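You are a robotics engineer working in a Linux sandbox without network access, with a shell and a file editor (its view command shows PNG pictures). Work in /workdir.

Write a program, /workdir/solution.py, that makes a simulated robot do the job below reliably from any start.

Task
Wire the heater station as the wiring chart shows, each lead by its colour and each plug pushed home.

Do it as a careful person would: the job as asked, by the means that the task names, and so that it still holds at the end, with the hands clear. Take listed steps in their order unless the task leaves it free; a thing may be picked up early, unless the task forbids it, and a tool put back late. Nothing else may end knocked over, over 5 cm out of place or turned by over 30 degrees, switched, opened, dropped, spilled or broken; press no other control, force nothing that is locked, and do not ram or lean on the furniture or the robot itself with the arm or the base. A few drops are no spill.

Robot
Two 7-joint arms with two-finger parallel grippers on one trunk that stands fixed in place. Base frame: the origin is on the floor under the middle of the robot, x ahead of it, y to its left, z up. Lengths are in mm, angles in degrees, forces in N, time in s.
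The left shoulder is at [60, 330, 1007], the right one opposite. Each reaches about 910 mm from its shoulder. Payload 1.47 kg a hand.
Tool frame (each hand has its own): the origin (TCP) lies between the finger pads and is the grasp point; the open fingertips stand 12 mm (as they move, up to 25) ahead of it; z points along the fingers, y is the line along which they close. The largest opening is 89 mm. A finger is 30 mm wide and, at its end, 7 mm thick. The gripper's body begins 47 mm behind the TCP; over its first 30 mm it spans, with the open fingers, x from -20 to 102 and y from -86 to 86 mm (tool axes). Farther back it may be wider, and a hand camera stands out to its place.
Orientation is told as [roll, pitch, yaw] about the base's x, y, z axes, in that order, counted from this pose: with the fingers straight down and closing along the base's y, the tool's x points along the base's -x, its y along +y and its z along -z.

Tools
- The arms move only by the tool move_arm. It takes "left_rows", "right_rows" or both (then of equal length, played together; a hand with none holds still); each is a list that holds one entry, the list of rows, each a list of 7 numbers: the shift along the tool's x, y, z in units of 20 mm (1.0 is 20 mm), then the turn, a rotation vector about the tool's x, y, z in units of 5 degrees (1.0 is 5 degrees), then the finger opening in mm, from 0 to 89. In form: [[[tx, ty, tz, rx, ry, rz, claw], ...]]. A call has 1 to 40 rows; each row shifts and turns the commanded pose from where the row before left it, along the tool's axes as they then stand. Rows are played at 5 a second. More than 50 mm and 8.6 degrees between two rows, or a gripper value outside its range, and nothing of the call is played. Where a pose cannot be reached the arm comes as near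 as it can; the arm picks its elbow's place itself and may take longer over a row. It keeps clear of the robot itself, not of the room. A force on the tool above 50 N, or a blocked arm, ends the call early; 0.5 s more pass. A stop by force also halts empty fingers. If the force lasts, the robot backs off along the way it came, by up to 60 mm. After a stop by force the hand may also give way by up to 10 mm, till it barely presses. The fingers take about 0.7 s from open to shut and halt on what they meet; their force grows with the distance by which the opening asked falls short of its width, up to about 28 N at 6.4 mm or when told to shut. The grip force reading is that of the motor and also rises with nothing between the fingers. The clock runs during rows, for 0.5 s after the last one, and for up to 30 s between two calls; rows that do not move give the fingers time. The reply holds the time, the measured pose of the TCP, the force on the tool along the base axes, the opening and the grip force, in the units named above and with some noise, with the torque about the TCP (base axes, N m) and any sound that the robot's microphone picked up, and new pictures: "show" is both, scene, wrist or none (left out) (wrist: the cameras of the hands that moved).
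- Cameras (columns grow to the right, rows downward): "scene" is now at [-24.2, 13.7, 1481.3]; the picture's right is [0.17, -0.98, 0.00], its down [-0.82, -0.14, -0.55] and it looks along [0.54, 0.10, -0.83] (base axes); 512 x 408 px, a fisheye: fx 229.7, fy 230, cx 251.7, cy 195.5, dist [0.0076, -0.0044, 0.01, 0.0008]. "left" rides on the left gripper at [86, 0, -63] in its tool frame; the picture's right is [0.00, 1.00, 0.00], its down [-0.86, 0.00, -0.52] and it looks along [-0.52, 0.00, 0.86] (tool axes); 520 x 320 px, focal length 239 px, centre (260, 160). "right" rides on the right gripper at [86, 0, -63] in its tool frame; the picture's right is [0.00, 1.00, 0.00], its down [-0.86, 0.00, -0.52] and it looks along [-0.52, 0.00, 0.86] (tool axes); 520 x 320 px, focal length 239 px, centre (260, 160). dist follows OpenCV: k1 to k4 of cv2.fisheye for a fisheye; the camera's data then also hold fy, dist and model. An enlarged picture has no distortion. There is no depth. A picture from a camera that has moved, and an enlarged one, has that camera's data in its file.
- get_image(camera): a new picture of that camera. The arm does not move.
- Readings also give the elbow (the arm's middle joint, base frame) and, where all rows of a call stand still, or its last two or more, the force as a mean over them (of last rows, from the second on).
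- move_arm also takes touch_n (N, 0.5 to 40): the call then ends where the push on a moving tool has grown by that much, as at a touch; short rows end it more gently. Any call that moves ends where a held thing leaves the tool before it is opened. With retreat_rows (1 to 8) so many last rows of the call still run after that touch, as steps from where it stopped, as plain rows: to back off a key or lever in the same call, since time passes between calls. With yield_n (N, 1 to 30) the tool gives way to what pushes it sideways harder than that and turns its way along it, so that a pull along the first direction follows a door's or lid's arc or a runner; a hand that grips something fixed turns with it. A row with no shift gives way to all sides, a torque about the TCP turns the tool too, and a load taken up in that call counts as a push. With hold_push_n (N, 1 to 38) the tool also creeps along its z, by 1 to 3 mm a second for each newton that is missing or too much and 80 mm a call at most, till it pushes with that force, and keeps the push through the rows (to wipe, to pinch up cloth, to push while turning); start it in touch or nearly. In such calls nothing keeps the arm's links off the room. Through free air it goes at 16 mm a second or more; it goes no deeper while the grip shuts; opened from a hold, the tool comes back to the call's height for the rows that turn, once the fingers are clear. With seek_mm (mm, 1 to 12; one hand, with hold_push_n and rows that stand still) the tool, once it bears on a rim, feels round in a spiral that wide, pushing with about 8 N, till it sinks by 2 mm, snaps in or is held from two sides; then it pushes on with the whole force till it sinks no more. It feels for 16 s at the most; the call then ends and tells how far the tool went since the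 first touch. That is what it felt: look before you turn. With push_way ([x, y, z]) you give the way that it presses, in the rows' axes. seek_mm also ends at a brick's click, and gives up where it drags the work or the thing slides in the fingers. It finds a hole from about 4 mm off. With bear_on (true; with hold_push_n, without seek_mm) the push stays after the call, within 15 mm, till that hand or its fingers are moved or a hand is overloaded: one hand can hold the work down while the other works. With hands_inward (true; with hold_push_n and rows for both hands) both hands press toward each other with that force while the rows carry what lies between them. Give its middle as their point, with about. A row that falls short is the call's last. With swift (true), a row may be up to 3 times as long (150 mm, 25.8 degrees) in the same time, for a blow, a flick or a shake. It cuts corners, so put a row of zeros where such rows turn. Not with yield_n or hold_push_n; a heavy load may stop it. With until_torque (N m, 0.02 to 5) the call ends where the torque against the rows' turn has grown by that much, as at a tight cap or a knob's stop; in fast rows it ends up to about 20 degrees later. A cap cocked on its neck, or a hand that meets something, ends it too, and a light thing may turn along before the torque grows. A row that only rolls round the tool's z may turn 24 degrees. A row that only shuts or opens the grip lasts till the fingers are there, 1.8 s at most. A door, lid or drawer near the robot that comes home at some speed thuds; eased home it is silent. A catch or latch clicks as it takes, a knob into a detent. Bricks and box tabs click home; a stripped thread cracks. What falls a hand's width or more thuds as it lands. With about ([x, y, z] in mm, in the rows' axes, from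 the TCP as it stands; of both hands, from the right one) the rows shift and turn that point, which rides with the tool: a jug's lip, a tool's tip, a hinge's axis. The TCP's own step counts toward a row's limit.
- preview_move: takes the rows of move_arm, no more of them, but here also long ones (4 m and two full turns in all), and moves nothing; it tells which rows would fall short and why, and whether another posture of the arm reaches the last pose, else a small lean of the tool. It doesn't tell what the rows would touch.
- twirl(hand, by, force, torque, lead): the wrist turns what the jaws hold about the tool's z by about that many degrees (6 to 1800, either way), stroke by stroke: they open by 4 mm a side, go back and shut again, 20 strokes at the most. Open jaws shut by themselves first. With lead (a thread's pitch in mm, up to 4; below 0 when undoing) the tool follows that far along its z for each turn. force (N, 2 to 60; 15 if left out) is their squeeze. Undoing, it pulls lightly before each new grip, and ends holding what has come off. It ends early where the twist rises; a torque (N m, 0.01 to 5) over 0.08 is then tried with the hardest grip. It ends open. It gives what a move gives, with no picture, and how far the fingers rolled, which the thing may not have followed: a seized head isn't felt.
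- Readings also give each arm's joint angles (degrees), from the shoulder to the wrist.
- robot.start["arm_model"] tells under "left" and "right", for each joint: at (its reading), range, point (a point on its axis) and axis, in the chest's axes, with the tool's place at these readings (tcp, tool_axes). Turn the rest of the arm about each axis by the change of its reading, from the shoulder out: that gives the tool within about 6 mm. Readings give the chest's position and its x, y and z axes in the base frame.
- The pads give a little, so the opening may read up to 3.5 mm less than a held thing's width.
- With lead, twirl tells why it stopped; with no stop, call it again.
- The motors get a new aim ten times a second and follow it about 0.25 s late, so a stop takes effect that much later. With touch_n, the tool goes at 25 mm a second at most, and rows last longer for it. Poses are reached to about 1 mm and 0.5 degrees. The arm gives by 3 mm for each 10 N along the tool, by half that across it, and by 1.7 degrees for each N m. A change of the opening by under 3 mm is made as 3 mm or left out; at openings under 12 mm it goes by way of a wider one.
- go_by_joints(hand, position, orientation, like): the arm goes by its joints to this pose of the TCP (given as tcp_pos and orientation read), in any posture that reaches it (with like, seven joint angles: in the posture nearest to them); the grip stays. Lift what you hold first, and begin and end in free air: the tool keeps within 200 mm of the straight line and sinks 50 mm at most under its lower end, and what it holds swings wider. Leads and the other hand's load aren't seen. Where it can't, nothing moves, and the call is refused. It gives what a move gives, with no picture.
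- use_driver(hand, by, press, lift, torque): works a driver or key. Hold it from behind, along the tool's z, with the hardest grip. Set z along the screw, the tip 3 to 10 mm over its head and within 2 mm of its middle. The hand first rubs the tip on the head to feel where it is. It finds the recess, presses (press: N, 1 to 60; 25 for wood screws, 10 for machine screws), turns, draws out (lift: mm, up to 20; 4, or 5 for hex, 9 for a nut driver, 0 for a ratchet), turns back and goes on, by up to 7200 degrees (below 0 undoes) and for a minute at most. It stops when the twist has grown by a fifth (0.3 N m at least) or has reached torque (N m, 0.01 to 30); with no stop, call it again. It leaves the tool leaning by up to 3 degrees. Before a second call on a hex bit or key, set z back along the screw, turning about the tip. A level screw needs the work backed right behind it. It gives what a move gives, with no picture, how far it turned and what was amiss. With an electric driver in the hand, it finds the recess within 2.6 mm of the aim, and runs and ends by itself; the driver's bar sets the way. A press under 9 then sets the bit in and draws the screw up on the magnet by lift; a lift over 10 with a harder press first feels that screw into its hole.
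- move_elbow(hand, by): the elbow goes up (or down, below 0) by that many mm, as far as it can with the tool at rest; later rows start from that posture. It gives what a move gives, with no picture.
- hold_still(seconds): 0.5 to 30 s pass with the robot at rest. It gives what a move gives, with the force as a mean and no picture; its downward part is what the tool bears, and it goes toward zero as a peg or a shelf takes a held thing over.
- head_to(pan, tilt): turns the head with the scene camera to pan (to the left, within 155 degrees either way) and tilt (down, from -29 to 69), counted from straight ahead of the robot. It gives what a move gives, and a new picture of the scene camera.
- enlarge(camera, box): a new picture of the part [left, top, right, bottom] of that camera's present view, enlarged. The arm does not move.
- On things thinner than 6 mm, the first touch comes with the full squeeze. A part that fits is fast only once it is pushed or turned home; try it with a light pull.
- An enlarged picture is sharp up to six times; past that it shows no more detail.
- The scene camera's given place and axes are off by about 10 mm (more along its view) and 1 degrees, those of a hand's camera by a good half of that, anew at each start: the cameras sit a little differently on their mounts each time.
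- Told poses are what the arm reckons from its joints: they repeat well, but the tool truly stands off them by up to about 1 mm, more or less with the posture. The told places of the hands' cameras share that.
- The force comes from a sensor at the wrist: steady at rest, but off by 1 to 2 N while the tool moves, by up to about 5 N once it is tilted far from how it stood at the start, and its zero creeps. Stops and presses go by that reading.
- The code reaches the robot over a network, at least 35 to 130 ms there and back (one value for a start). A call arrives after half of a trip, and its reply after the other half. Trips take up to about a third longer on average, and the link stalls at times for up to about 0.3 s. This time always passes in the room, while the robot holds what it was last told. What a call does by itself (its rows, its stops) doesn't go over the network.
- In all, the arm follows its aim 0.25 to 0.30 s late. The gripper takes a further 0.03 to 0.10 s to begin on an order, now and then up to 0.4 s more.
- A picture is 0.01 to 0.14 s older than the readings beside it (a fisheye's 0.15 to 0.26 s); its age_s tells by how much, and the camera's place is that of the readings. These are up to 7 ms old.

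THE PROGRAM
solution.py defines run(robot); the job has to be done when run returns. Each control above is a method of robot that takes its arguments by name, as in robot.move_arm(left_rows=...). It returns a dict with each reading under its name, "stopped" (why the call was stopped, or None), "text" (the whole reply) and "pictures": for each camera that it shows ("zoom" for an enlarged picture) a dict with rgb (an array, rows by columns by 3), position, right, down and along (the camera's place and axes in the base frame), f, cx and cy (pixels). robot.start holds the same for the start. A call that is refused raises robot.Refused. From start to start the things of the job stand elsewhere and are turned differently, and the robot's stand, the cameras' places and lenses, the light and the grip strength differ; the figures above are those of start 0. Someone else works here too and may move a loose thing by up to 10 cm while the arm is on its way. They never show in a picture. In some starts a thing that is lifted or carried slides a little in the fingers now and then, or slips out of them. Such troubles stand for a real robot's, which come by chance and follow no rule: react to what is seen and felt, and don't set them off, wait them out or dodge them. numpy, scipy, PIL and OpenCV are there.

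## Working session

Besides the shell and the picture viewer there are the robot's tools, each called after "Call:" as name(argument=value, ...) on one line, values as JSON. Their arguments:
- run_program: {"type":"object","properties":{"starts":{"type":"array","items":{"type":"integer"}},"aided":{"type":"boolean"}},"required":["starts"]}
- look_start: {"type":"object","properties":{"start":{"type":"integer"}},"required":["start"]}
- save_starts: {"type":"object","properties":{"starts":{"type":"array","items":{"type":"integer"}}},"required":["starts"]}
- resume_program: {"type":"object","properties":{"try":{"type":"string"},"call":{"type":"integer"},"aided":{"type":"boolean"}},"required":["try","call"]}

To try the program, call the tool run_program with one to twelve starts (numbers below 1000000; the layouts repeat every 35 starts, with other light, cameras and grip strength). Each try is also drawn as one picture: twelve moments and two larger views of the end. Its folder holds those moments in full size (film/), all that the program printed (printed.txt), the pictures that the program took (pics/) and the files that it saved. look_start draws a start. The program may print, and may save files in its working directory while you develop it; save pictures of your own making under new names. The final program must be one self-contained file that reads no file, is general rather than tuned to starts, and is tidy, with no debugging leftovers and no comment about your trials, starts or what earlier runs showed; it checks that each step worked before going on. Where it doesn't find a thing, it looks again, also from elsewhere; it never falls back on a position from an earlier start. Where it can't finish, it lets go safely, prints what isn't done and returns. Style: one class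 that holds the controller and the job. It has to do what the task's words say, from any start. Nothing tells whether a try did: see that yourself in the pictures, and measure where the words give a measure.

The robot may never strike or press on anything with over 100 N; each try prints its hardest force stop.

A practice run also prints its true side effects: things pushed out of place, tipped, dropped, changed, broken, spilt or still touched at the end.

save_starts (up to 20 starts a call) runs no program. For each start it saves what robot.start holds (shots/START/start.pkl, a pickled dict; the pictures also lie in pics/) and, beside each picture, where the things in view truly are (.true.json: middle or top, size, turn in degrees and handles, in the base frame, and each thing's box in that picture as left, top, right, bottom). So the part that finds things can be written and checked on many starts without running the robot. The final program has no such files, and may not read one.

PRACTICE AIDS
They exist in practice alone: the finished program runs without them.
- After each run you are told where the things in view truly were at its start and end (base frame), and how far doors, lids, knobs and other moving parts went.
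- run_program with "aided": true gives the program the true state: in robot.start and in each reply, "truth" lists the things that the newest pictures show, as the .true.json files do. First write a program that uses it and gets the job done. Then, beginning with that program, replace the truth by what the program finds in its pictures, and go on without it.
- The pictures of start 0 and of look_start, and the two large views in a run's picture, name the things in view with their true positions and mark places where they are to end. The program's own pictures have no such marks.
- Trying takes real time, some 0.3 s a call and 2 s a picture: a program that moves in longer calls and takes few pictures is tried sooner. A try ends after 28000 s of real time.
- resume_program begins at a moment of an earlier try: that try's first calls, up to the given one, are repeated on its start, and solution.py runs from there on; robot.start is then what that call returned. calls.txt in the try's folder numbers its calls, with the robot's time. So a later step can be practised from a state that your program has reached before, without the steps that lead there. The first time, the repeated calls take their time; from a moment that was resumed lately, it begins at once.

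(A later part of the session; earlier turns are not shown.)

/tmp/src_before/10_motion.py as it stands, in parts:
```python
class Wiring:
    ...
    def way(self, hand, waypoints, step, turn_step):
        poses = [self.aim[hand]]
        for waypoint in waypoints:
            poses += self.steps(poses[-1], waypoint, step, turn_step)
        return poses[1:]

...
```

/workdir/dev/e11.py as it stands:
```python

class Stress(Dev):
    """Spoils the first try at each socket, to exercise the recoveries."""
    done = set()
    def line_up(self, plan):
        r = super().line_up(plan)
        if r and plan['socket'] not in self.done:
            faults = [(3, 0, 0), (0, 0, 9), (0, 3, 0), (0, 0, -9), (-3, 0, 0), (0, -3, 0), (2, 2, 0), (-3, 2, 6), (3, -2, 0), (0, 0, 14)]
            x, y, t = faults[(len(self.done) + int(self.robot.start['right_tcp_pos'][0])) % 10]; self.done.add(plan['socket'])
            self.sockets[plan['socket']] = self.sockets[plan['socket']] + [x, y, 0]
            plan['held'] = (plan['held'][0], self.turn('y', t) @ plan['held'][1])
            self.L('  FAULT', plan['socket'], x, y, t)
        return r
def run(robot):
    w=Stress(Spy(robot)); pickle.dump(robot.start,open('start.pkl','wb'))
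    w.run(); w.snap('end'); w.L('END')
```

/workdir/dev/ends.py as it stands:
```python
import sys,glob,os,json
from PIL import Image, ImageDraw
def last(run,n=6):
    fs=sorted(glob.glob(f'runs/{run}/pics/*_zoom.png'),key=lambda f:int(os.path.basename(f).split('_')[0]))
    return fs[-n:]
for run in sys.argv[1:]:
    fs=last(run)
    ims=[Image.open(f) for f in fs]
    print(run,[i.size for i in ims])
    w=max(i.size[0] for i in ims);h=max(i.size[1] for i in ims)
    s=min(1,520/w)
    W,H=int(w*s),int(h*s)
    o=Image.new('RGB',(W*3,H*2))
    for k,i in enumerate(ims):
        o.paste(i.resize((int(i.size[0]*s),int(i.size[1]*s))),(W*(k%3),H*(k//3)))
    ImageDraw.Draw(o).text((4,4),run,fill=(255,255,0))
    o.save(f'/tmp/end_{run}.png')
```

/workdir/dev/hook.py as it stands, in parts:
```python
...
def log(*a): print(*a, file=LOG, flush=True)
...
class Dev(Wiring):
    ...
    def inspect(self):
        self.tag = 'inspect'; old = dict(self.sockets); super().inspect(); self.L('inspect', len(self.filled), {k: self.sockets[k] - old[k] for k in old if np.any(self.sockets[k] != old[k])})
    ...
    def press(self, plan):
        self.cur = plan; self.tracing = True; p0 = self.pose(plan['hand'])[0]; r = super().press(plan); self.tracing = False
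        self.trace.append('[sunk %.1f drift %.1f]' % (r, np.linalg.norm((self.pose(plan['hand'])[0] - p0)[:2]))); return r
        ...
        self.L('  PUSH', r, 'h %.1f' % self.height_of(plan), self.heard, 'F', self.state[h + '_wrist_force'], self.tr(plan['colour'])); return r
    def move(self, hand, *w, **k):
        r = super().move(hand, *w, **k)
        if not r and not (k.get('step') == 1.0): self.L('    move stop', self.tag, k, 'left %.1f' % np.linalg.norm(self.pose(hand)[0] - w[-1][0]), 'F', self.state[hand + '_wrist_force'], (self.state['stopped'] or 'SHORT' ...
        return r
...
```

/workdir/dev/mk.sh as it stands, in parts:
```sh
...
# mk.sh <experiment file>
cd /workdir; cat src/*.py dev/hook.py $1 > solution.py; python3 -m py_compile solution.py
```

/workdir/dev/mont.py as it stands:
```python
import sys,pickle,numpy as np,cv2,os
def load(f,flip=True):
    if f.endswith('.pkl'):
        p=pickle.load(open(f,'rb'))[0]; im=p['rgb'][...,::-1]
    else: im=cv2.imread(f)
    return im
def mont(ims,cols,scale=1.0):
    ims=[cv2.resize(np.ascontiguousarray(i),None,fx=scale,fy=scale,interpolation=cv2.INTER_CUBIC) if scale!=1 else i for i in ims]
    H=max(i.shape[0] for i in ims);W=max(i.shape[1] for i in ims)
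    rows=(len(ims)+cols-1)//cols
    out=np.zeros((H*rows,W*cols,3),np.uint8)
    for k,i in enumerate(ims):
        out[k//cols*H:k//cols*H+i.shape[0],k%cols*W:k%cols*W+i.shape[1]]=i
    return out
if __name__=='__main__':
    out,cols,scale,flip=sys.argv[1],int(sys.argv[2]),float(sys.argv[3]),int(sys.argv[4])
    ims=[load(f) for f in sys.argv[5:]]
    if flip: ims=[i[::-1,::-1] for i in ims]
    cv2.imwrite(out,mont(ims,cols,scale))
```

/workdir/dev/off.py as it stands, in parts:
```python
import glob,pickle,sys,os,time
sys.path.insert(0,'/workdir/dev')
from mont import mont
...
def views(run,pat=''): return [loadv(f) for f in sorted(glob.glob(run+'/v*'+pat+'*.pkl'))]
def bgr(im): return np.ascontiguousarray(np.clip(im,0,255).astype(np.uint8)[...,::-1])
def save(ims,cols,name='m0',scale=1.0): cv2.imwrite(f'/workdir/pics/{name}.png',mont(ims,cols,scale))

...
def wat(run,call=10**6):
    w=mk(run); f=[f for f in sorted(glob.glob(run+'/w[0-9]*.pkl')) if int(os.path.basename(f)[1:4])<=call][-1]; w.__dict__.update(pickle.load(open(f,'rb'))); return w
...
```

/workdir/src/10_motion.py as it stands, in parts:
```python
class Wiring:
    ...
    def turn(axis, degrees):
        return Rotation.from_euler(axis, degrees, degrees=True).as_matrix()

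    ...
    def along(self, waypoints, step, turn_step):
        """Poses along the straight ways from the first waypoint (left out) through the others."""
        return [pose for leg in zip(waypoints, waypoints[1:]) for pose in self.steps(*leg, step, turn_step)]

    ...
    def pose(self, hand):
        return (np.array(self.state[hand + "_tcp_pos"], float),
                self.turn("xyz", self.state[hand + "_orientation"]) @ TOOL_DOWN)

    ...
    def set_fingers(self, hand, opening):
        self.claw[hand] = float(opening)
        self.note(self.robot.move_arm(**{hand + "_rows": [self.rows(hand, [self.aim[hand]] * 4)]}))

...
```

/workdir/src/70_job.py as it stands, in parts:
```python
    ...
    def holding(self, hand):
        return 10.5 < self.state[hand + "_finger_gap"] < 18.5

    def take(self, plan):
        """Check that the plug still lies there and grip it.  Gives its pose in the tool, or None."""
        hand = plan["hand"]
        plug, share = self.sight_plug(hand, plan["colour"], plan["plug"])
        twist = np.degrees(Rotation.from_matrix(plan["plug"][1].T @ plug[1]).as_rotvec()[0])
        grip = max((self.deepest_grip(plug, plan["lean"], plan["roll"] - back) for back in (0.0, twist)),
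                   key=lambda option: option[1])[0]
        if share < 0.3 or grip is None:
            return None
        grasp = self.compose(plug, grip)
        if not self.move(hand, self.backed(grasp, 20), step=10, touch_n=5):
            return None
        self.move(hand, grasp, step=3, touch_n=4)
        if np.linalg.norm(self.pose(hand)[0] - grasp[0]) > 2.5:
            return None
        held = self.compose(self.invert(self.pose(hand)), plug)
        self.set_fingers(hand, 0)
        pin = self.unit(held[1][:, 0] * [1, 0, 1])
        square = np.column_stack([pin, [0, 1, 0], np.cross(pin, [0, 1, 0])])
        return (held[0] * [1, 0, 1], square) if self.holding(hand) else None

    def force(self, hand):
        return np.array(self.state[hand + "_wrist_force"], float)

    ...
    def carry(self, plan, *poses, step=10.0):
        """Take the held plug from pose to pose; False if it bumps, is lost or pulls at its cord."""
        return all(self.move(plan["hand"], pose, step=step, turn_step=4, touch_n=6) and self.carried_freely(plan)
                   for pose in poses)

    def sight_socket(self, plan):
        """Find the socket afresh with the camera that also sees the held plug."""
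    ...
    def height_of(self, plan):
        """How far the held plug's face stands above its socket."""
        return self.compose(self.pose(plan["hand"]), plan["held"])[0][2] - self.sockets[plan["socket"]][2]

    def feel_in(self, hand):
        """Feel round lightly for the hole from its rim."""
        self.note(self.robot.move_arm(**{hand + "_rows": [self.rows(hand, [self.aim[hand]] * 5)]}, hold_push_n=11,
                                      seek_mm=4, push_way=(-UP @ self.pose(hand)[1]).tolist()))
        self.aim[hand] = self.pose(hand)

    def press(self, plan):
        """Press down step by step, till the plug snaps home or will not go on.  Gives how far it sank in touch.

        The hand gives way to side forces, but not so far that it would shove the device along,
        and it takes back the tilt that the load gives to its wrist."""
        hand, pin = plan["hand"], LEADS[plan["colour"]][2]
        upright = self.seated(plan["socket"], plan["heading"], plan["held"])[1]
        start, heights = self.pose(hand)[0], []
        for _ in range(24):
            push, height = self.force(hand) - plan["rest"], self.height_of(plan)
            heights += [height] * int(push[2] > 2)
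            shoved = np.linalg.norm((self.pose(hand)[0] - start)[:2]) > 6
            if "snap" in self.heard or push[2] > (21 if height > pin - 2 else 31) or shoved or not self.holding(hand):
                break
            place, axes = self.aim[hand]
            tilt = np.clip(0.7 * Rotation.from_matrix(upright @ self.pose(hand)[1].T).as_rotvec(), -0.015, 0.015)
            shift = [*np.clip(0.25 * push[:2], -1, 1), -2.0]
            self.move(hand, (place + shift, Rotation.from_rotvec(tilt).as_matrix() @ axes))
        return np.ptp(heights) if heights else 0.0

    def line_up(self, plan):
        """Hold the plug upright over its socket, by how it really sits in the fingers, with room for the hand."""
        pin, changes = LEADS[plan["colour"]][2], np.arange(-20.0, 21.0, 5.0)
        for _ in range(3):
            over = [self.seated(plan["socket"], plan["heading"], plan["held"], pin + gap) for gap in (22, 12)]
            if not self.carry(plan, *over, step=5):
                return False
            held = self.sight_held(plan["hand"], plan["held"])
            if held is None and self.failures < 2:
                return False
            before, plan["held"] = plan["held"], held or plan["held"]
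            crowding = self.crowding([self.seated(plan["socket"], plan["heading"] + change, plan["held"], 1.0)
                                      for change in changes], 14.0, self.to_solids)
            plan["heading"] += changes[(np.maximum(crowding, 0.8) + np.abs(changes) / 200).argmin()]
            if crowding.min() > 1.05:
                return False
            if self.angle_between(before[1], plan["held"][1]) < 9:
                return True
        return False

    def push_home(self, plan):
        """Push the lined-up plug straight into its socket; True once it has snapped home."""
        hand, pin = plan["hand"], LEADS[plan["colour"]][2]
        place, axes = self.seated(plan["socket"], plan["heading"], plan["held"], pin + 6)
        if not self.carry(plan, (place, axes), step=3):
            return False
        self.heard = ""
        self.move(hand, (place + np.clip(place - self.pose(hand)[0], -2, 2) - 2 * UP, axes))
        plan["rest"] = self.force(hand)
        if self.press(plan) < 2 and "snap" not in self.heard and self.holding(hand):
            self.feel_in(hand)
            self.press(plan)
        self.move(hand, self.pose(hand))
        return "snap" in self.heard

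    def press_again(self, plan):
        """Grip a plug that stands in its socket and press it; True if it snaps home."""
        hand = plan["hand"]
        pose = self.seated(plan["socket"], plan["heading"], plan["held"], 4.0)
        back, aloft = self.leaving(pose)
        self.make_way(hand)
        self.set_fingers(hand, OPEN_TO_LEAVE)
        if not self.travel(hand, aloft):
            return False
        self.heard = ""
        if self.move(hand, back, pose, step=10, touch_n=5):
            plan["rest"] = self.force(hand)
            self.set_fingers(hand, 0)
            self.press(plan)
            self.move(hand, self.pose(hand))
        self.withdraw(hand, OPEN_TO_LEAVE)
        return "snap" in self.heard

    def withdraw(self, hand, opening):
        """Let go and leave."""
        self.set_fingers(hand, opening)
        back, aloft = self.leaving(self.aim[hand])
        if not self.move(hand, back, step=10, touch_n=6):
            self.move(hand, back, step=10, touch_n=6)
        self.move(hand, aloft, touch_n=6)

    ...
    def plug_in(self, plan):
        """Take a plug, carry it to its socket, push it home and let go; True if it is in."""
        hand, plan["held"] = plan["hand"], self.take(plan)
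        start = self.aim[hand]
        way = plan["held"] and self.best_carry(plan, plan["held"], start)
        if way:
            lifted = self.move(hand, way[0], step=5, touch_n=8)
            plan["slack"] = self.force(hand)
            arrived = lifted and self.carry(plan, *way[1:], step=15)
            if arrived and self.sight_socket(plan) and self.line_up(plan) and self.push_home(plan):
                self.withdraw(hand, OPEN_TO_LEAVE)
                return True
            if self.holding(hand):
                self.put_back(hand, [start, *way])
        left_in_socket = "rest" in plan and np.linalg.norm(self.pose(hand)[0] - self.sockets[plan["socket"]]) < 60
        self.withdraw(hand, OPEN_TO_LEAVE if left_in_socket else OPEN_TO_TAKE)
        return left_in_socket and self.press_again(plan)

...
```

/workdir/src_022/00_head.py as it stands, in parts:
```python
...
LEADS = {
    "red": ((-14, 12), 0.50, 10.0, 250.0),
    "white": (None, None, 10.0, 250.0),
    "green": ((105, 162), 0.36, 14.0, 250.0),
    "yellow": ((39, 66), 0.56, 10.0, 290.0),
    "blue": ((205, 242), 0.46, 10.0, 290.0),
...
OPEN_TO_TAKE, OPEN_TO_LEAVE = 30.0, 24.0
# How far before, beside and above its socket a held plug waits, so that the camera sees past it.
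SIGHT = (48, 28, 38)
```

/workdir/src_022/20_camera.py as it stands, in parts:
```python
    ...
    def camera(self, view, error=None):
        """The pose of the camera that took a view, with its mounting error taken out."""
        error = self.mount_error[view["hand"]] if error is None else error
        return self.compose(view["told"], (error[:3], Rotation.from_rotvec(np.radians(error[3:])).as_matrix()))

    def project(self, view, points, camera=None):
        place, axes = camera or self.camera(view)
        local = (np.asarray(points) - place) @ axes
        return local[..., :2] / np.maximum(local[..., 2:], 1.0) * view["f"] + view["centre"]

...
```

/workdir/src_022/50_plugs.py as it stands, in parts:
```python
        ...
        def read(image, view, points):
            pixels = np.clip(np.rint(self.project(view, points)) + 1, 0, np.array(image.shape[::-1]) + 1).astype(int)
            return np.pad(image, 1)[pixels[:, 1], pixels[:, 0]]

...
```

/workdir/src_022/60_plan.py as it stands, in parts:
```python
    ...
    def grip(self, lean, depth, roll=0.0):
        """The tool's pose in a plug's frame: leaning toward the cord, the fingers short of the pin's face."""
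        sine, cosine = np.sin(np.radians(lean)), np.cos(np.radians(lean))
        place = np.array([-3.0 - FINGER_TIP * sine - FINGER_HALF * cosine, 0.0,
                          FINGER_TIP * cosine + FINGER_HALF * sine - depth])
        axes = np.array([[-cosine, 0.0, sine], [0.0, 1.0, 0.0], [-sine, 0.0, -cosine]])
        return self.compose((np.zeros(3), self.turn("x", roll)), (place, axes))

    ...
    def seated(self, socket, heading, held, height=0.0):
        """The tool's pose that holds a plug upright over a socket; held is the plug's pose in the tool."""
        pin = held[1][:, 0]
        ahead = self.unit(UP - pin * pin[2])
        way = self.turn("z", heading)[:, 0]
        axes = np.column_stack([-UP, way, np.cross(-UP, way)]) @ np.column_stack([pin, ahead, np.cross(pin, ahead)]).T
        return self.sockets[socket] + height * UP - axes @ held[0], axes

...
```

```bash
cd /workdir && grep -A16 "PUSH False" runs/026_start300/log.txt | head -17 | cut -c1-330; echo; grep -A3 "c105.*FAULT" runs/026_start490/log.txt | cut -c1-400;  grep -A14 "c105.*FAULT" runs/026_start490/log.txt | tail -6 | cut -c1-400; grep -B3 -A6 "STOP" runs/026_start490/log.txt | cut -c1-250; grep -A8 "c867.*FAULT" runs/026_start490/log.txt | cut -c1-330; python dev/ends.py 026_start300
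```

```text
[c134 v33 t286 r667]   PUSH False h 3.7  F [-0.9, 0.5, 1.6]  TRUTH [([678.0, 157.0, 808.0], 9), ([679.0, 230.0, 803.0], 0)]
[c139 v33 t314 r757] === approach red [('controller', 0)] ('power supply', 1) [624.1 351.3 764.7]
[c148 v37 t331 r788] found ['0.91', '0.65', '0.75'] ['c[617.7 385.1 763.9] yaw 139 pitch 37.5 roll 25 ERR [-2.9  0.6 -1.7] tilt 53/53'] {'r': 1978, 'w': 2041, 'g': 2251, 'y': 930, 'b': 745}
[c154 v40 t352 r812] closer c[618.2 385.2 763.5] yaw 139 pitch 37.0 roll 26 ERR [-2.4  0.7 -2.2] tilt 53/53 0.88
[c158 v40 t365 r830] take {'cost': 2.66, 'hand': 'left', 'lean': 18.0, 'roll': -33.19, 'socket': ('controller', 0), 'heading': 20.0} c[618.2 385.2 763.5] yaw 139 pitch 37.0 roll 26
[c159 v41 t365 r831]   pre-grasp 0.92 c[617.5 384.7 763.5] yaw 139 pitch 36.9 roll 21  ERR [-3.1  0.3 -2.2] tilt 53/53
[c162 v41 t370 r841]   taken p[-16.6  -0.   28.6] lean 18.0 skew -0.0 roll 0 gap 18.0
[c169 v42 t387 r901]   socket True [0.2 0.3 0. ]
[c172 v43 t391 r920]   held by 4 p[-18.4   0.5  26.2] lean 14.4 skew 0.0 roll 0 gap 18.0  ERR [-1.8 -0.3 -3.1] tilt 4/1
       191 heard: snap
      trace 11000101 13.6:0/1/0.2 11.5:0/1/0.2 9.9:0/1/0.2 7.9:1/1/0.3 7.8:3/2/0.4 7.4:6/2/0.4 4.6:4/2/0.5 4.0:6/1/0.3 4.0:9/2/0.1 3.5:10/1/0.3 3.2:13/1/0.5 2.8:14/2/0.5 2.7:16/3/0.5 2.5:18/0/0.3 2.3:21/4/0.3 1.7:23/2/0.3 1.4:24/2/0.3 -2.1:23/1/0.2 [sunk 9.9 drift 0.4]
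[c192 v43 t412 r1001]   PUSH True h -1.9 heard: snap F [-0.8, -0.3, 3.1]  TRUTH [([682.0, 159.0, 805.0], 5), ([679.0, 230.0, 803.0], 1)]
[c195 v43 t422 r1021] === approach white [('power supply', 0), ('jar warmer', 0)] None [583.1 186.3 764.7]
[c206 v47 t449 r1068] found ['0.67', '0.71'] ['c[543.1 418.3 760.9] yaw 91 pitch 30.1 roll 4 ERR [-4.   1.2  3.4] tilt 60/90', 'c[542.5 146.6 757.9] yaw -88 pitch 2.3 roll -10 ERR [-2.4  0.5  0.9] tilt 88/90'] {'r': 80, 'w': 1318, 'g': 1411, 'y': 905, 'b': 952}
[c212 v50 t474 r1108] closer c[543.5 146.2 756.5] yaw -90 pitch 1.4 roll -1 ERR [-1.5  0.2 -0.5] tilt 89/90 0.66
[c215 v50 t481 r1120] take {'cost': 0.86, 'hand': 'left', 'lean': 18.0, 'roll': 0.93, 'socket': ('power supply', 0), 'heading': 20.0} c[543.5 146.2 756.5] yaw -90 pitch 1.4 roll -1
[c216 v51 t481 r1121]   pre-grasp 0.90 c[543.8 145.1 757. ] yaw -90 pitch 1.1 roll -0  ERR [-1.2 -0.9  0. ] tilt 89/90

[c105 v33 t241 r508]   FAULT ('controller', 0) 0 -3 0
      trace 00000100 13.5:-0/0/0.3 11.5:-0/0/0.3 9.5:0/0/0.3 7.6:1/0/0.3 7.6:4/1/0.4 7.6:6/3/0.4 7.6:8/1/0.4 7.6:11/3/0.5 7.6:13/2/0.5 7.6:16/3/0.3 7.6:18/2/0.3 7.5:21/1/0.4 7.6:23/2/0.6 7.6:26/3/0.3 7.6:29/4/0.3 7.3:30/1/0.4 1.6:26/1/0.4 1.6:28/0/0.2 1.6:30/1/0.3 -4.4:26/0/0.3 -4.4:29/3/0.2 -4.4:31/2/0.5 [sunk 12.0 drift 1.7]
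[c129 v33 t265 r592]   PUSH False h -4.3  F [-1.2, 1.8, 3.1]  TRUTH [([669.0, 0.0, 813.0], 5), ([669.0, 77.0, 803.0], 1)]
[c134 v33 t293 r673] === approach red [('controller', 0)] ('power supply', 1) [613.8 196.2 766.4]
[c164 v42 t365 r820]   socket True [0.3 2.8 0. ]
[c167 v43 t369 r842]   held by 0 p[-16.7  -0.1  29.1] lean 17.5 skew 0.0 roll 0 gap 13.6  ERR [-1.9 -1.  -1.7] tilt 0/3
[c191 v43 t392 r916]     move stop heldred {} left 26.4 F [-1.5, -0.7, 32.1] SHORT
      trace 00000000 14.2:-0/0/0.2 11.9:-0/0/0.2 10.6:-0/0/0.4 8.7:-0/0/0.3 8.1:3/0/0.4 8.0:6/3/0.3 8.0:7/1/0.5 8.1:11/3/0.4 8.0:13/3/0.5 8.0:15/2/0.4 7.9:18/4/0.3 7.9:20/3/0.4 7.6:22/2/0.4 7.5:24/3/0.5 6.1:25/5/0.3 5.6:28/5/0.3 -0.2:23/4/0.6 -0.4:25/3/0.3 -0.5:26/4/0.3 -0.4:28/4/0.6 -1.7:30/2/0.4 -3.8:30/3/0.2 -3.9:32/2/0.2 [sunk 12.0 drift 5.4]
[c192 v43 t393 r919]   PUSH False h -3.8  F [2.1, -1.8, 1.7]  TRUTH [([666.0, 3.0, 808.0], 12), ([669.0, 77.0, 803.0], 1)]
[c197 v43 t422 r1017] === approach red [('controller', 0)] ('power supply', 1) [613.8 196.2 766.4]
[c867 v163 t1682 r4742]   FAULT ('controller', 3) 0 0 -9
[c887 v163 t1701 r4833]     move stop heldblue {} left 25.2 F [-1.5, -1.5, 30.3] SHORT
[c891 v163 t1704 r4847]     move stop heldblue {} left 26.7 F [-1.5, -1.6, 33.1] SHORT
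      trace 10111111 14.0:0/2/0.1 13.0:0/2/0.1 10.1:-0/2/0.1 8.2:0/2/0.1 7.8:3/3/0.2 7.7:4/3/0.4 7.7:7/4/0.7 7.7:12/7/0.4 7.6:14/5/0.6 5.2:14/5/0.2 5.2:15/5/0.4 5.0:18/5/0.5 4.9:20/5/0.5 4.5:22/5/0.2 4.5:23/3/0.4 4.4:26/4/0.6 4.3:29/4/0.6 3.4:30/4/0.6 2.6:30/2/0.2 -1.9:27/2/0.2 -2.3:30/3/0.1 -3.9:31/3/0.2 -3.9:33/2/0.2 [sunk 11.
[c892 v163 t1704 r4851]   PUSH False h -3.8  F [0.9, -1.6, 2.3]  TRUTH [([667.0, -109.0, 806.0], 8), ([664.0, -311.0, 803.0], 0)]
[c893 v163 t1706 r4860]     move stop heldblue {'touch_n': 7} left 88.8 F [-3.2, -2.8, -0.5] stopped in row 1 (right hand): the force on the tool changed by as much as was asked; the 
       904 heard: snap
[c908 v163 t1743 r4936]   AGAIN ('controller', 3) True 4.5:1/4/0.2 4.4:4/5/0.2 4.5:7/5/0.5 3.6:7/3/0.3 2.1:8/3/0.5 [sunk 2.4 drift 0.2]
[c918 v169 t1758 r4980] inspect 10 {}
026_start300 [(520, 320), (520, 320), (520, 320), (520, 320), (520, 320), (520, 320)]
```

View /tmp/end_026_start300.png

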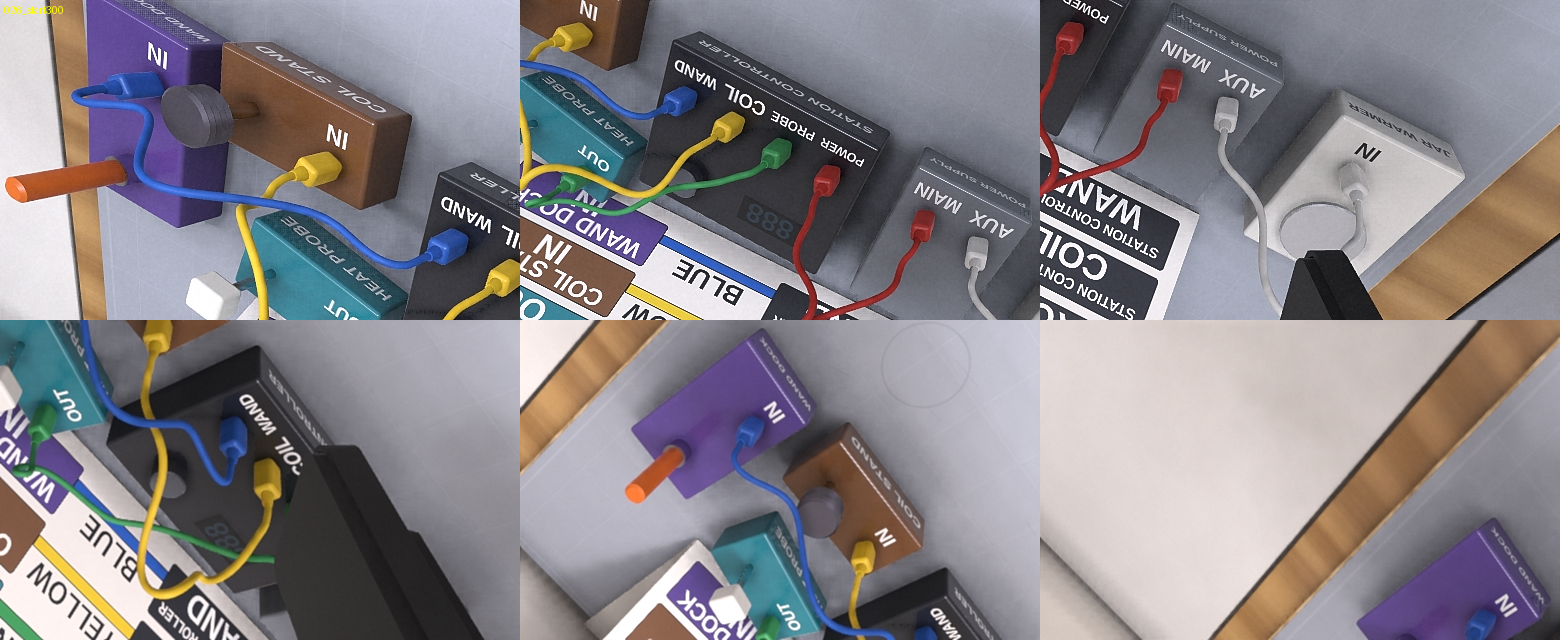

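```bash
cd /workdir && grep -A8 "c506.*FAULT" runs/026_start490/log.txt | cut -c1-420; echo; grep -A16 "c385.*FAULT" runs/026_start300/log.txt | cut -c1-260 | grep -v trace; grep -B8 "c385.*FAULT" runs/026_start300/log.txt | grep " take "; python - <<'E'
import re,glob,numpy as np
np.set_printoptions(precision=1,suppress=True)
S=[];G=[]
for f in glob.glob('runs/02[036]*/log.txt')+glob.glob('runs/019*/log.txt'):
    L=open(f).read().splitlines()
    for i,l in enumerate(L):
        if '  taken ' in l and 'None' not in l:
            g=float(l.split()[-1]); tk=next(x for x in L[i::-1] if ' take ' in x); G.append((g,float(re.search(r"'roll': (-?[\d.]+)",tk).group(1)),f[5:-8]))
        if ' trace ' in l and 'PUSH True' in L[i+1] and not any('seek' in x or 'FAULT' in x for x in L[i-4:i]):
            t=[tuple(map(float,m)) for m in re.findall(r'(-?[\d.]+):(-?\d+)/',l)]
            h=[]
            for a,b in t:
                if b>2: h.append(a)
                if b>12: break
            if h: S.append(np.ptp(h))
print(len(S),np.sort(S)[:12])
print([(g,r,f) for g,r,f in G if g>14.2]); print(np.sort([abs((r+45)%90-45) for g,r,f in G])[-25:],len(G))
E
grep -n "def plans" -A62 src/60_plan.py | grep -n -i "roll"; grep -n "def grips\|def grip_options\|roll" src/60_plan.py
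```

```text
[c506 v103 t1017 r2608]   FAULT ('heat probe', 0) 0 0 14
[c527 v103 t1038 r2693]     move stop heldgreen {} left 25.4 F [-1.5, -1.8, 30.3] SHORT
[c528 v103 t1039 r2698]     move stop heldgreen {} left 26.4 F [-0.4, -1.6, 30.3] SHORT
[c529 v103 t1040 r2702]     move stop heldgreen {} left 26.0 F [0.4, -0.7, 30.0] SHORT
[c530 v103 t1041 r2706]     move stop heldgreen {} left 26.5 F [-0.3, -0.9, 30.3] SHORT
[c531 v103 t1042 r2713]     move stop heldgreen {} left 24.2 F [0.2, -1.1, 2.6] stopped in row 1 (right hand): the force on the tool passed its limit at 50 N (the reading
      trace 01111101 18.1:-0/1/0.1 15.8:0/0/0.1 13.9:-0/1/0.1 11.7:0/0/0.6 11.1:1/1/0.5 10.2:4/2/0.4 8.8:5/2/0.2 8.7:6/1/0.2 8.5:9/2/0.2 8.2:12/3/0.4 7.9:14/4/0.2 7.4:15/3/0.3 7.0:17/2/0.3 6.8:19/3/0.3 6.7:22/2/0.5 6.7:23/2/0.3 6.6:25/2/0.3 6.4:27/2/0.2 6.1:29/2/0.5 5.0:30/2/0.3 3.8:30/2/0.4 1.3:30/1/0.3 -0.1:30/1/0.2 -4.4:3/1/0.2 [sunk 14.6 drift 1.5]
[c533 v103 t1043 r2723]   PUSH False h -4.4  F [-0.4, -1.1, 3.0]  TRUTH [([755.0, -192.0, 810.0], 9), ([669.0, -34.0, 801.0], 2)]
[c538 v103 t1080 r2855] === approach green [('heat probe', 0)] ('controller', 1) [607.4  76.7 766.4]

[c385 v83 t800 r2053]   FAULT ('heat probe', 0) -3 2 6
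[c401 v83 t834 r2216]   seek ['the left tool went since the first touch: [0.7, 1.2, 0.1]'] 
[c410 v83 t841 r2243]   PUSH False h 12.4  F [-1.6, 0.3, 7.0]  TRUTH [([761.0, -33.0, 815.0], 5), ([680.0, 120.0, 801.0], 1)]
[c415 v83 t875 r2376] === approach green [('heat probe', 0)] ('controller', 1) [615.2 234.1 764.7]
[c424 v87 t892 r2403] found ['0.88', '0.59'] ['c[605.4 292.9 766.4] yaw 141 pitch 39.0 roll 4 ERR [-1.5  0.4 -1.5] tilt 51/52'] {'r': 80, 'w': 80, 'g': 1946, 'y': 1229, 'b': 2062}
[c430 v90 t910 r2429] closer c[605.2 292.8 767.1] yaw 141 pitch 38.7 roll -4 ERR [-1.6  0.3 -0.8] tilt 51/52 0.87
[c434 v90 t923 r2449] take {'cost': 1.82, 'hand': 'left', 'lean': 30.0, 'roll': -3.2, 'socket': ('heat probe', 0), 'heading': -30.0} c[605.2 292.8 767.1] yaw 141 pitch 38.7 roll -4
[c435 v91 t923 r2450]   pre-grasp 0.91 c[604.9 292.5 767. ] yaw 139 pitch 38.6 roll -7  ERR [-1.9  0.1 -0.9] tilt 51/52
[c438 v91 t928 r2461]   taken p[-15.6  -0.   29.3] lean 30.3 skew -0.0 roll 0 gap 13.2
[c453 v96 t965 r2648]   socket False [0. 0. 0.]
[c468 v102 t1017 r2821] inspect 5 {('heat probe', 0): array([23.9, 11.1,  0. ])}
[c468 v102 t1017 r2821] === approach green [('heat probe', 0)] ('controller', 1) [615.2 234.1 764.7]
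[c477 v106 t1049 r2859] found ['0.88', '0.82'] ['c[617.1 281.5 767.5] yaw 167 pitch 39.2 roll 27 ERR [-2.2  0.  -1.4] tilt 51/51'] {'r': 80, 'w': 80, 'g': 1636, 'y': 1385, 'b': 2544}
[c483 v109 t1066 r2884] closer c[617.9 282.2 766.8] yaw 167 pitch 39.3 roll 23 ERR [-1.4  0.8 -2.1] tilt 51/51 0.86
[c487 v109 t1077 r2899] take {'cost': 1.71, 'hand': 'left', 'lean': 30.0, 'roll': -15.86, 'socket': ('heat probe', 0), 'heading': -10.0} c[617.9 282.2 766.8] yaw 167 pitch 39.3 roll 23
[c488 v110 t1077 r2900]   pre-grasp 0.91 c[616.9 281.  766.9] yaw 167 pitch 39.7 roll 20  ERR [-2.3 -0.4 -2. ] tilt 50/51
[c371 v80 t766 r1923] take {'cost': 3.0, 'hand': 'left', 'lean': 30.0, 'roll': 13.73, 'socket': ('heat probe', 0), 'heading': -30.0} c[597.5 297.5 762.8] yaw 143 pitch 28.1 roll -21
205 [0.7 2.8 2.8 2.8 2.8 2.8 2.8 2.9 2.9 2.9 2.9 3. ]
[(18.0, -33.19, '026_start300'), (16.6, 20.37, '019_start21')]
[10.4 10.6 10.7 11.6 11.8 12.2 12.3 12.6 12.7 12.7 12.7 12.8 13.2 13.7
 13.8 14.9 15.4 15.9 16.1 18.2 18.5 20.4 21.5 24.8 33.2] 254
10:162-            for cost, lean, roll, grip in self.grasps(colour, plug):
18:170-                                        "plug": plug, "lean": lean, "roll": roll, "grip": grip, "socket": socket,
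4:    def grip(self, lean, depth, roll=0.0):
10:        return self.compose((np.zeros(3), self.turn("x", roll)), (place, axes))
16:    def deepest_grip(self, plug, lean, roll):
19:        poses = [self.compose(plug, self.grip(lean, depth, roll)) for depth in depths]
21:        return (self.grip(lean, depths[free.argmax()], roll), depths[free.argmax()]) if free.any() else (None, 0.0)
24:        """Ways to take a plug, as (cost, lean, roll, grip): the best two for each lean."""
32:            for roll in np.degrees(np.arctan2(-plug[1][2, 1], plug[1][2, 2])) + np.arange(-60.0, 61.0, 7.5):
33:                grip, depth = self.deepest_grip(plug, lean, roll)
45:                    + (((roll + 45) % 90 - 45) / 25) ** 2 + max(0.0, 22 - covered) / 10 + 1.5 * (1 + pose[1][2, 2])
46:                found.append((cost, lean, roll, grip))
162:            for cost, lean, roll, grip in self.grasps(colour, plug):
170:                                        "plug": plug, "lean": lean, "roll": roll, "grip": grip, "socket": socket,
```

```bash
cd /workdir && cat > /tmp/h4.py <<'E'
import sys; sys.path.insert(0,'/workdir/dev')
from off import *
run='/workdir/runs/026_start300'
w=wat(run,415); s=w.sockets[('heat probe',0)]+[3,-2,0]; print(s)
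ims=[]
for v in views(run):
    n=int(os.path.basename(v['file'])[1:4])
    if n in (73,74,81,82,83,84,85,86,91,92):
        u=w.project(v,s); k=260/(170*v['f']/np.linalg.norm(s-w.camera(v)[0]))
        M=np.array([[k,0,130-k*u[0]],[0,k,130-k*u[1]]])
        im=cv2.warpAffine(bgr(v['rgb']),M,(260,260),flags=cv2.INTER_CUBIC); cv2.circle(im,(130,130),7,(255,0,255),1)
        cv2.putText(im,os.path.basename(v['file'])[:12],(5,15),0,0.5,(0,255,255),1); ims.append(im)
save(ims,5)
E
python /tmp/h4.py; sed -n 1,49p src/60_plan.py
```

```text
[760.2 -36.8 789.7]

    # ------------------------------------------------------------------ planning

    def grip(self, lean, depth, roll=0.0):
        """The tool's pose in a plug's frame: leaning toward the cord, the fingers short of the pin's face."""
        sine, cosine = np.sin(np.radians(lean)), np.cos(np.radians(lean))
        place = np.array([-3.0 - FINGER_TIP * sine - FINGER_HALF * cosine, 0.0,
                          FINGER_TIP * cosine + FINGER_HALF * sine - depth])
        axes = np.array([[-cosine, 0.0, sine], [0.0, 1.0, 0.0], [-sine, 0.0, -cosine]])
        return self.compose((np.zeros(3), self.turn("x", roll)), (place, axes))

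    @staticmethod
    def backed(pose, distance):
        return pose[0] - distance * pose[1][:, 2], pose[1]

    def deepest_grip(self, plug, lean, roll):
        """The grip that covers most of the plug's sides while the fingers stay off what it lies on."""
        depths = np.arange(11.0, 2.4, -0.5)
        poses = [self.compose(plug, self.grip(lean, depth, roll)) for depth in depths]
        free = self.hand_room(poses, OPEN_TO_TAKE, self.to_solids) > 1.2
        return (self.grip(lean, depths[free.argmax()], roll), depths[free.argmax()]) if free.any() else (None, 0.0)

    def grasps(self, colour, plug):
        """Ways to take a plug, as (cost, lean, roll, grip): the best two for each lean."""
        centre, cord = plug[0] + plug[1] @ PLUG_MIDDLE, self.cords[colour]
        others = self.to_cords(but=colour)
        own = self.to_cloud(cord[np.linalg.norm(cord - centre, axis=1) > 45])
        between = np.array([(x, y, z) for x in (-12, 0, 12) for y in (-11, 11) for z in (8, 15, 22)])
        options = []
        for lean in (18.0, 24.0, 30.0, 36.0):
            found = []
            for roll in np.degrees(np.arctan2(-plug[1][2, 1], plug[1][2, 2])) + np.arange(-60.0, 61.0, 7.5):
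                grip, depth = self.deepest_grip(plug, lean, roll)
                if grip is None:
                    continue
                pose = self.compose(plug, grip)
                poses = [self.backed(pose, back) for back in (0, 20, 45)]
                solid = self.crowding(poses, OPEN_TO_TAKE, self.to_solids).max()
                if solid > 0.8 or pose[1][2, 2] > -0.45:
                    continue
                covered = min(depth + 3.0, 11.0) / np.tan(np.radians(lean))
                cost = 3 * solid + 1.2 * min(self.crowding(poses, OPEN_TO_TAKE, others).max(), 1.3) \
                    + 0.8 * self.crowding(poses, OPEN_TO_TAKE, own).max() \
                    + 3.0 * (others(pose[0] + between @ pose[1].T).min() < 3) \
                    + (((roll + 45) % 90 - 45) / 25) ** 2 + max(0.0, 22 - covered) / 10 + 1.5 * (1 + pose[1][2, 2])
                found.append((cost, lean, roll, grip))
            options += sorted(found, key=lambda option: option[0])[:2]
        return options
```

View /workdir/pics/m0.png

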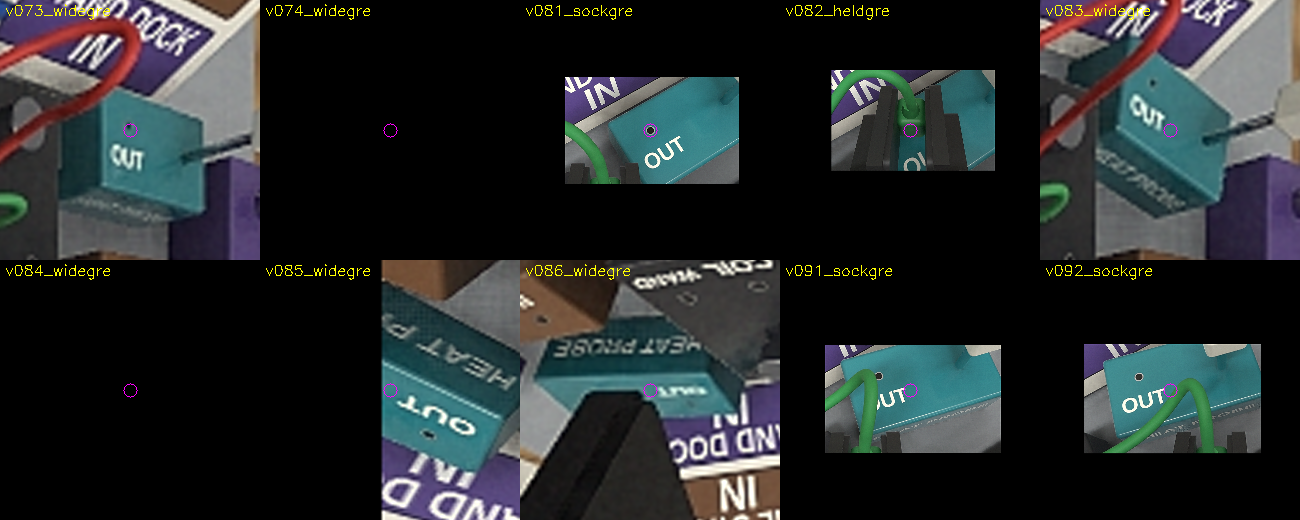

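```bash
cd /workdir && awk '$1>=396 && $1<=417' runs/026_start300/calls.txt | tr '\n' ';'; cat > solution.py <<'E'
def run(robot):
    r=robot.get_image(camera='left'); print([(t['name'],t['centre'],t.get('tilt'),t.get('yaw')) for t in r['truth'] if t['name'] in ('green plug','heat probe')])
E
```

```text
396 813.6 s move_arm;397 814.4 s move_arm;398 815.2 s move_arm;399 816.0 s move_arm;400 816.8 s move_arm;401 833.5 s move_arm;402 834.4 s move_arm;403 835.1 s move_arm;404 835.9 s move_arm;405 836.7 s move_arm;406 837.5 s move_arm;407 838.3 s move_arm;408 839.1 s move_arm;409 839.9 s move_arm;410 840.7 s move_arm;411 863.0 s move_arm;412 864.9 s move_arm;413 867.2 s move_arm;414 872.9 s move_arm;415 875.2 s go_by_joints;416 877.2 s move_arm;417 879.2 s go_by_joints;
```

Call:
resume_program(try="026_start300", call=409, aided=true)

```text
start 300: the program ran to its end; ended at 840 s after 1 calls; force stops 0; side effects: hs green lead a is still touched; picture: runs/027_start300/film.png
truly, at the start (base frame, mm): red lead middle [587.0, 281.0, 754.0]; red plug middle [590.0, 418.0, 757.0], turned 42.0 degrees; red plug middle [588.0, 145.0, 757.0], turned 134.0 degrees; white lead middle [544.0, 282.0, 754.0]; white plug middle [547.0, 418.0, 757.0], turned 42.0 degrees; white plug middle [545.0, 145.0, 757.0], turned 134.0 degrees; green lead middle [501.0, 282.0, 754.0]; green plug middle [504.0, 421.0, 757.0], turned 60.0 degrees; green plug middle [502.0, 143.0, 757.0], turned 118.0 degrees; yellow lead middle [577.0, -79.0, 754.0]; yellow plug middle [580.0, 58.0, 757.0], turned 23.0 degrees; yellow plug middle [579.0, -215.0, 757.0], turned 150.0 degrees; blue lead middle [519.0, -78.0, 754.0]; blue plug middle [522.0, 58.0, 757.0],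 turned 23.0 degrees; blue plug middle [521.0, -215.0, 757.0], turned 150.0 degrees; coil stand middle [667.0, -64.0, 796.0], turned -90.0 degrees
truly, at the end (base frame, mm): green lead middle [738.0, 43.0, 851.0]; green plug middle [761.0, -33.0, 814.0], turned 149.0 degrees; yellow lead middle [577.0, -79.0, 754.0]; blue lead middle [519.0, -78.0, 754.0]; heat probe middle [766.0, -49.0, 800.0], turned -104.0 degrees; coil stand middle [667.0, -64.0, 796.0], turned -90.0 degrees; station controller middle [708.0, 101.0, 777.0], turned -90.0 degrees; grey work board middle [733.0, 100.0, 745.0], turned -90.0 degrees; wand dock middle [706.0, -179.0, 808.0], turned -90.0 degrees; wiring chart middle [899.0, 102.0, 884.0], turned -89.0 degrees; jar warmer middle [710.0, 376.0, 773.0], turned -90.0 degrees
[('green plug', [761.0, -33.0, 814.0], 5, 149.0), ('green plug', [680.0, 120.0, 801.0], 1, 12.0), ('heat probe', [766.0, -49.0, 800.0], 0, -104.0)]
```

```bash
cd /workdir && python - <<'E'
def sub(f,a,b):
    s=open(f).read(); assert s.count(a)==1,(f,a,s.count(a)); open(f,'w').write(s.replace(a,b))
J='src/70_job.py'
s=open(J).read()
a=s.index('    def feel_in(self'); b=s.index('    def line_up(self')
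s=s[:a]+'''    def press(self, plan, limit):
        """Press down step by step, up to a limit or till the plug sits firmly home.  Gives how far it sank in touch.

        The hand gives way to side forces, but not so far that it would shove the device along,
        and it takes back the tilt that the load gives to its wrist."""
        hand, upright = plan["hand"], self.seated(plan["socket"], plan["heading"], plan["held"])[1]
        start, heights = self.pose(hand)[0], []
        for _ in range(24):
            push, height = self.force(hand) - plan["rest"], self.height_of(plan)
            heights += [height] * int(push[2] > 2)
            astray = np.linalg.norm((self.pose(hand)[0] - start)[:2]) > 6 or height < -3 or not self.holding(hand)
            if astray or push[2] > (FIRM_PUSH if "snap" in self.heard else limit):
                break
            place, axes = self.aim[hand]
            tilt = np.clip(0.7 * Rotation.from_matrix(upright @ self.pose(hand)[1].T).as_rotvec(), -0.015, 0.015)
            shift = [*np.clip(0.25 * push[:2], -1, 1), -2.0]
            self.move(hand, (place + shift, Rotation.from_rotvec(tilt).as_matrix() @ axes))
        return np.ptp(heights) if heights else 0.0

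'''+s[b:]
a=s.index('    def push_home(self'); b=s.index('    def press_again(self')
s=s[:a]+'''    def find_hole(self, plan):
        """Set the plug down lightly, and if need be again round about, till its pin goes in.

        It is lifted between the tries, since rubbing would drag the light devices along."""
        hand, pin = plan["hand"], LEADS[plan["colour"]][2]
        place, axes = self.seated(plan["socket"], plan["heading"], plan["held"], pin + 5)
        if not self.carry(plan, (place, axes), step=3):
            return False
        place = place + np.clip(place - self.pose(hand)[0], -2, 2)
        self.heard = ""
        for bearing, reach in [(0, 0.0)] + [(plan["heading"] + change, 3.0) for change in (0, 180, 60, 240, 120, 300)]:
            above = (place + reach * self.turn("z", bearing)[:, 0], axes)
            self.move(hand, above)
            plan["rest"] = self.force(hand)
            if self.press(plan, LIGHT_PUSH) > 1.5 or "snap" in self.heard or not self.holding(hand):
                return self.holding(hand)
            self.move(hand, above)
        return False

    def push_home(self, plan):
        """Push the plug whose pin has gone in; True once it has snapped home."""
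        hand = plan["hand"]
        self.press(plan, FULL_PUSH)
        plan["strained"] = self.force(hand)[2] - plan["rest"][2] > FIRM_PUSH + 4
        self.move(hand, self.pose(hand))
        return "snap" in self.heard

'''+s[b:]
open(J,'w').write(s)
sub(J,'''            self.set_fingers(hand, 0)
            self.press(plan)
            self.move(hand, self.pose(hand))
''','''            self.set_fingers(hand, 0)
            self.push_home(plan)
''')
sub(J,'''            if arrived and self.sight_socket(plan) and self.line_up(plan) and self.push_home(plan):
                self.withdraw(hand, OPEN_TO_LEAVE)
''','''            if arrived and all(step(plan) for step in (self.sight_socket, self.line_up, self.find_hole, self.push_home)):
                self.withdraw(hand, OPEN_TO_LEAVE)
                if plan["strained"]:
                    self.press_again(plan)
''')
sub(J,'''        """Take a plug, carry it to its socket, push it home and let go; True if it is in."""''','''        """Take a plug, carry it to its socket, push it home and let go; True if it is in.

        One that went in hard was held askew, and is pressed once more with a fresh grip."""''')
sub(J,"""            arrived = lifted and self.carry(plan, *way[1:], step=15)
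            if arrived and all(step(plan) for step in (self.sight_socket, self.line_up, self.find_hole, self.push_home)):
""","""            stages = (self.sight_socket, self.line_up, self.find_hole, self.push_home)
            if lifted and self.carry(plan, *way[1:], step=15) and all(stage(plan) for stage in stages):
""")
sub('src/00_head.py','''SIGHT = (48, 28, 38)
''','''SIGHT = (48, 28, 38)
# The pushes (N) that try a hole, that settle a plug after its snap, and that a plug may need at most.
LIGHT_PUSH, FIRM_PUSH, FULL_PUSH = 11.0, 15.0, 28.0
''')
H='dev/hook.py'
s=open(H).read()
a=s.index('    def feel_in(self'); b=s.index('    def force(self'); s=s[:a]+s[b:]
s=s.replace("def press(self, plan):","def press(self, plan, limit):").replace("super().press(plan);","super().press(plan, limit);")
s=s.replace("    def move(self, hand, *w, **k):","    def find_hole(self, plan):\n        r = super().find_hole(plan)\n        if not r: self.L('  NO HOLE', ' '.join(getattr(self, 'trace', []))); self.trace = []\n        return r\n    def move(self, hand, *w, **k):")
open(H,'w').write(s)
E
awk 'length>120' src/*.py; dev/mk.sh dev/e11.py; cat > dev/stress.py <<'E'
import sys,re,glob
for f in sorted(glob.glob(f'/workdir/runs/{sys.argv[1]}*/log.txt')):
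  print('==',f[14:-8]); out=''
  for l in open(f).read().splitlines():
    if 'FAULT' in l: out+=re.sub(r'\[c(\d+).*?\]',r'c\1',l,count=1).replace('FAULT','').replace("'",'')+' '
    elif ' trace ' in l or 'NO HOLE' in l: out+=('NO HOLE ' if 'NO HOLE' in l else '')+' '.join('%s:%sN(%s,%s)'%m for m in re.findall(r'(\S+?):(-?\d+)/\S+ \[sunk (\S+) drift (\S+)\]',l))+(' ' if 'trace' in l else '\n')
    elif 'PUSH' in l: out+=re.search(r'PUSH \w+',l).group(0)+' '+str(re.findall(r'(8\d\d).0\], (\d+)\)',l)).replace("'",'')+'\n'
    elif re.search('STOP|NOT |AGAIN|pop|inspect.*arr|socket False|TEXT|REFUSED|50 N',l): out+='    '+l[:110]+'\n'
  print(re.sub('  +',' ',out))
E
```

```text
(no output)
```

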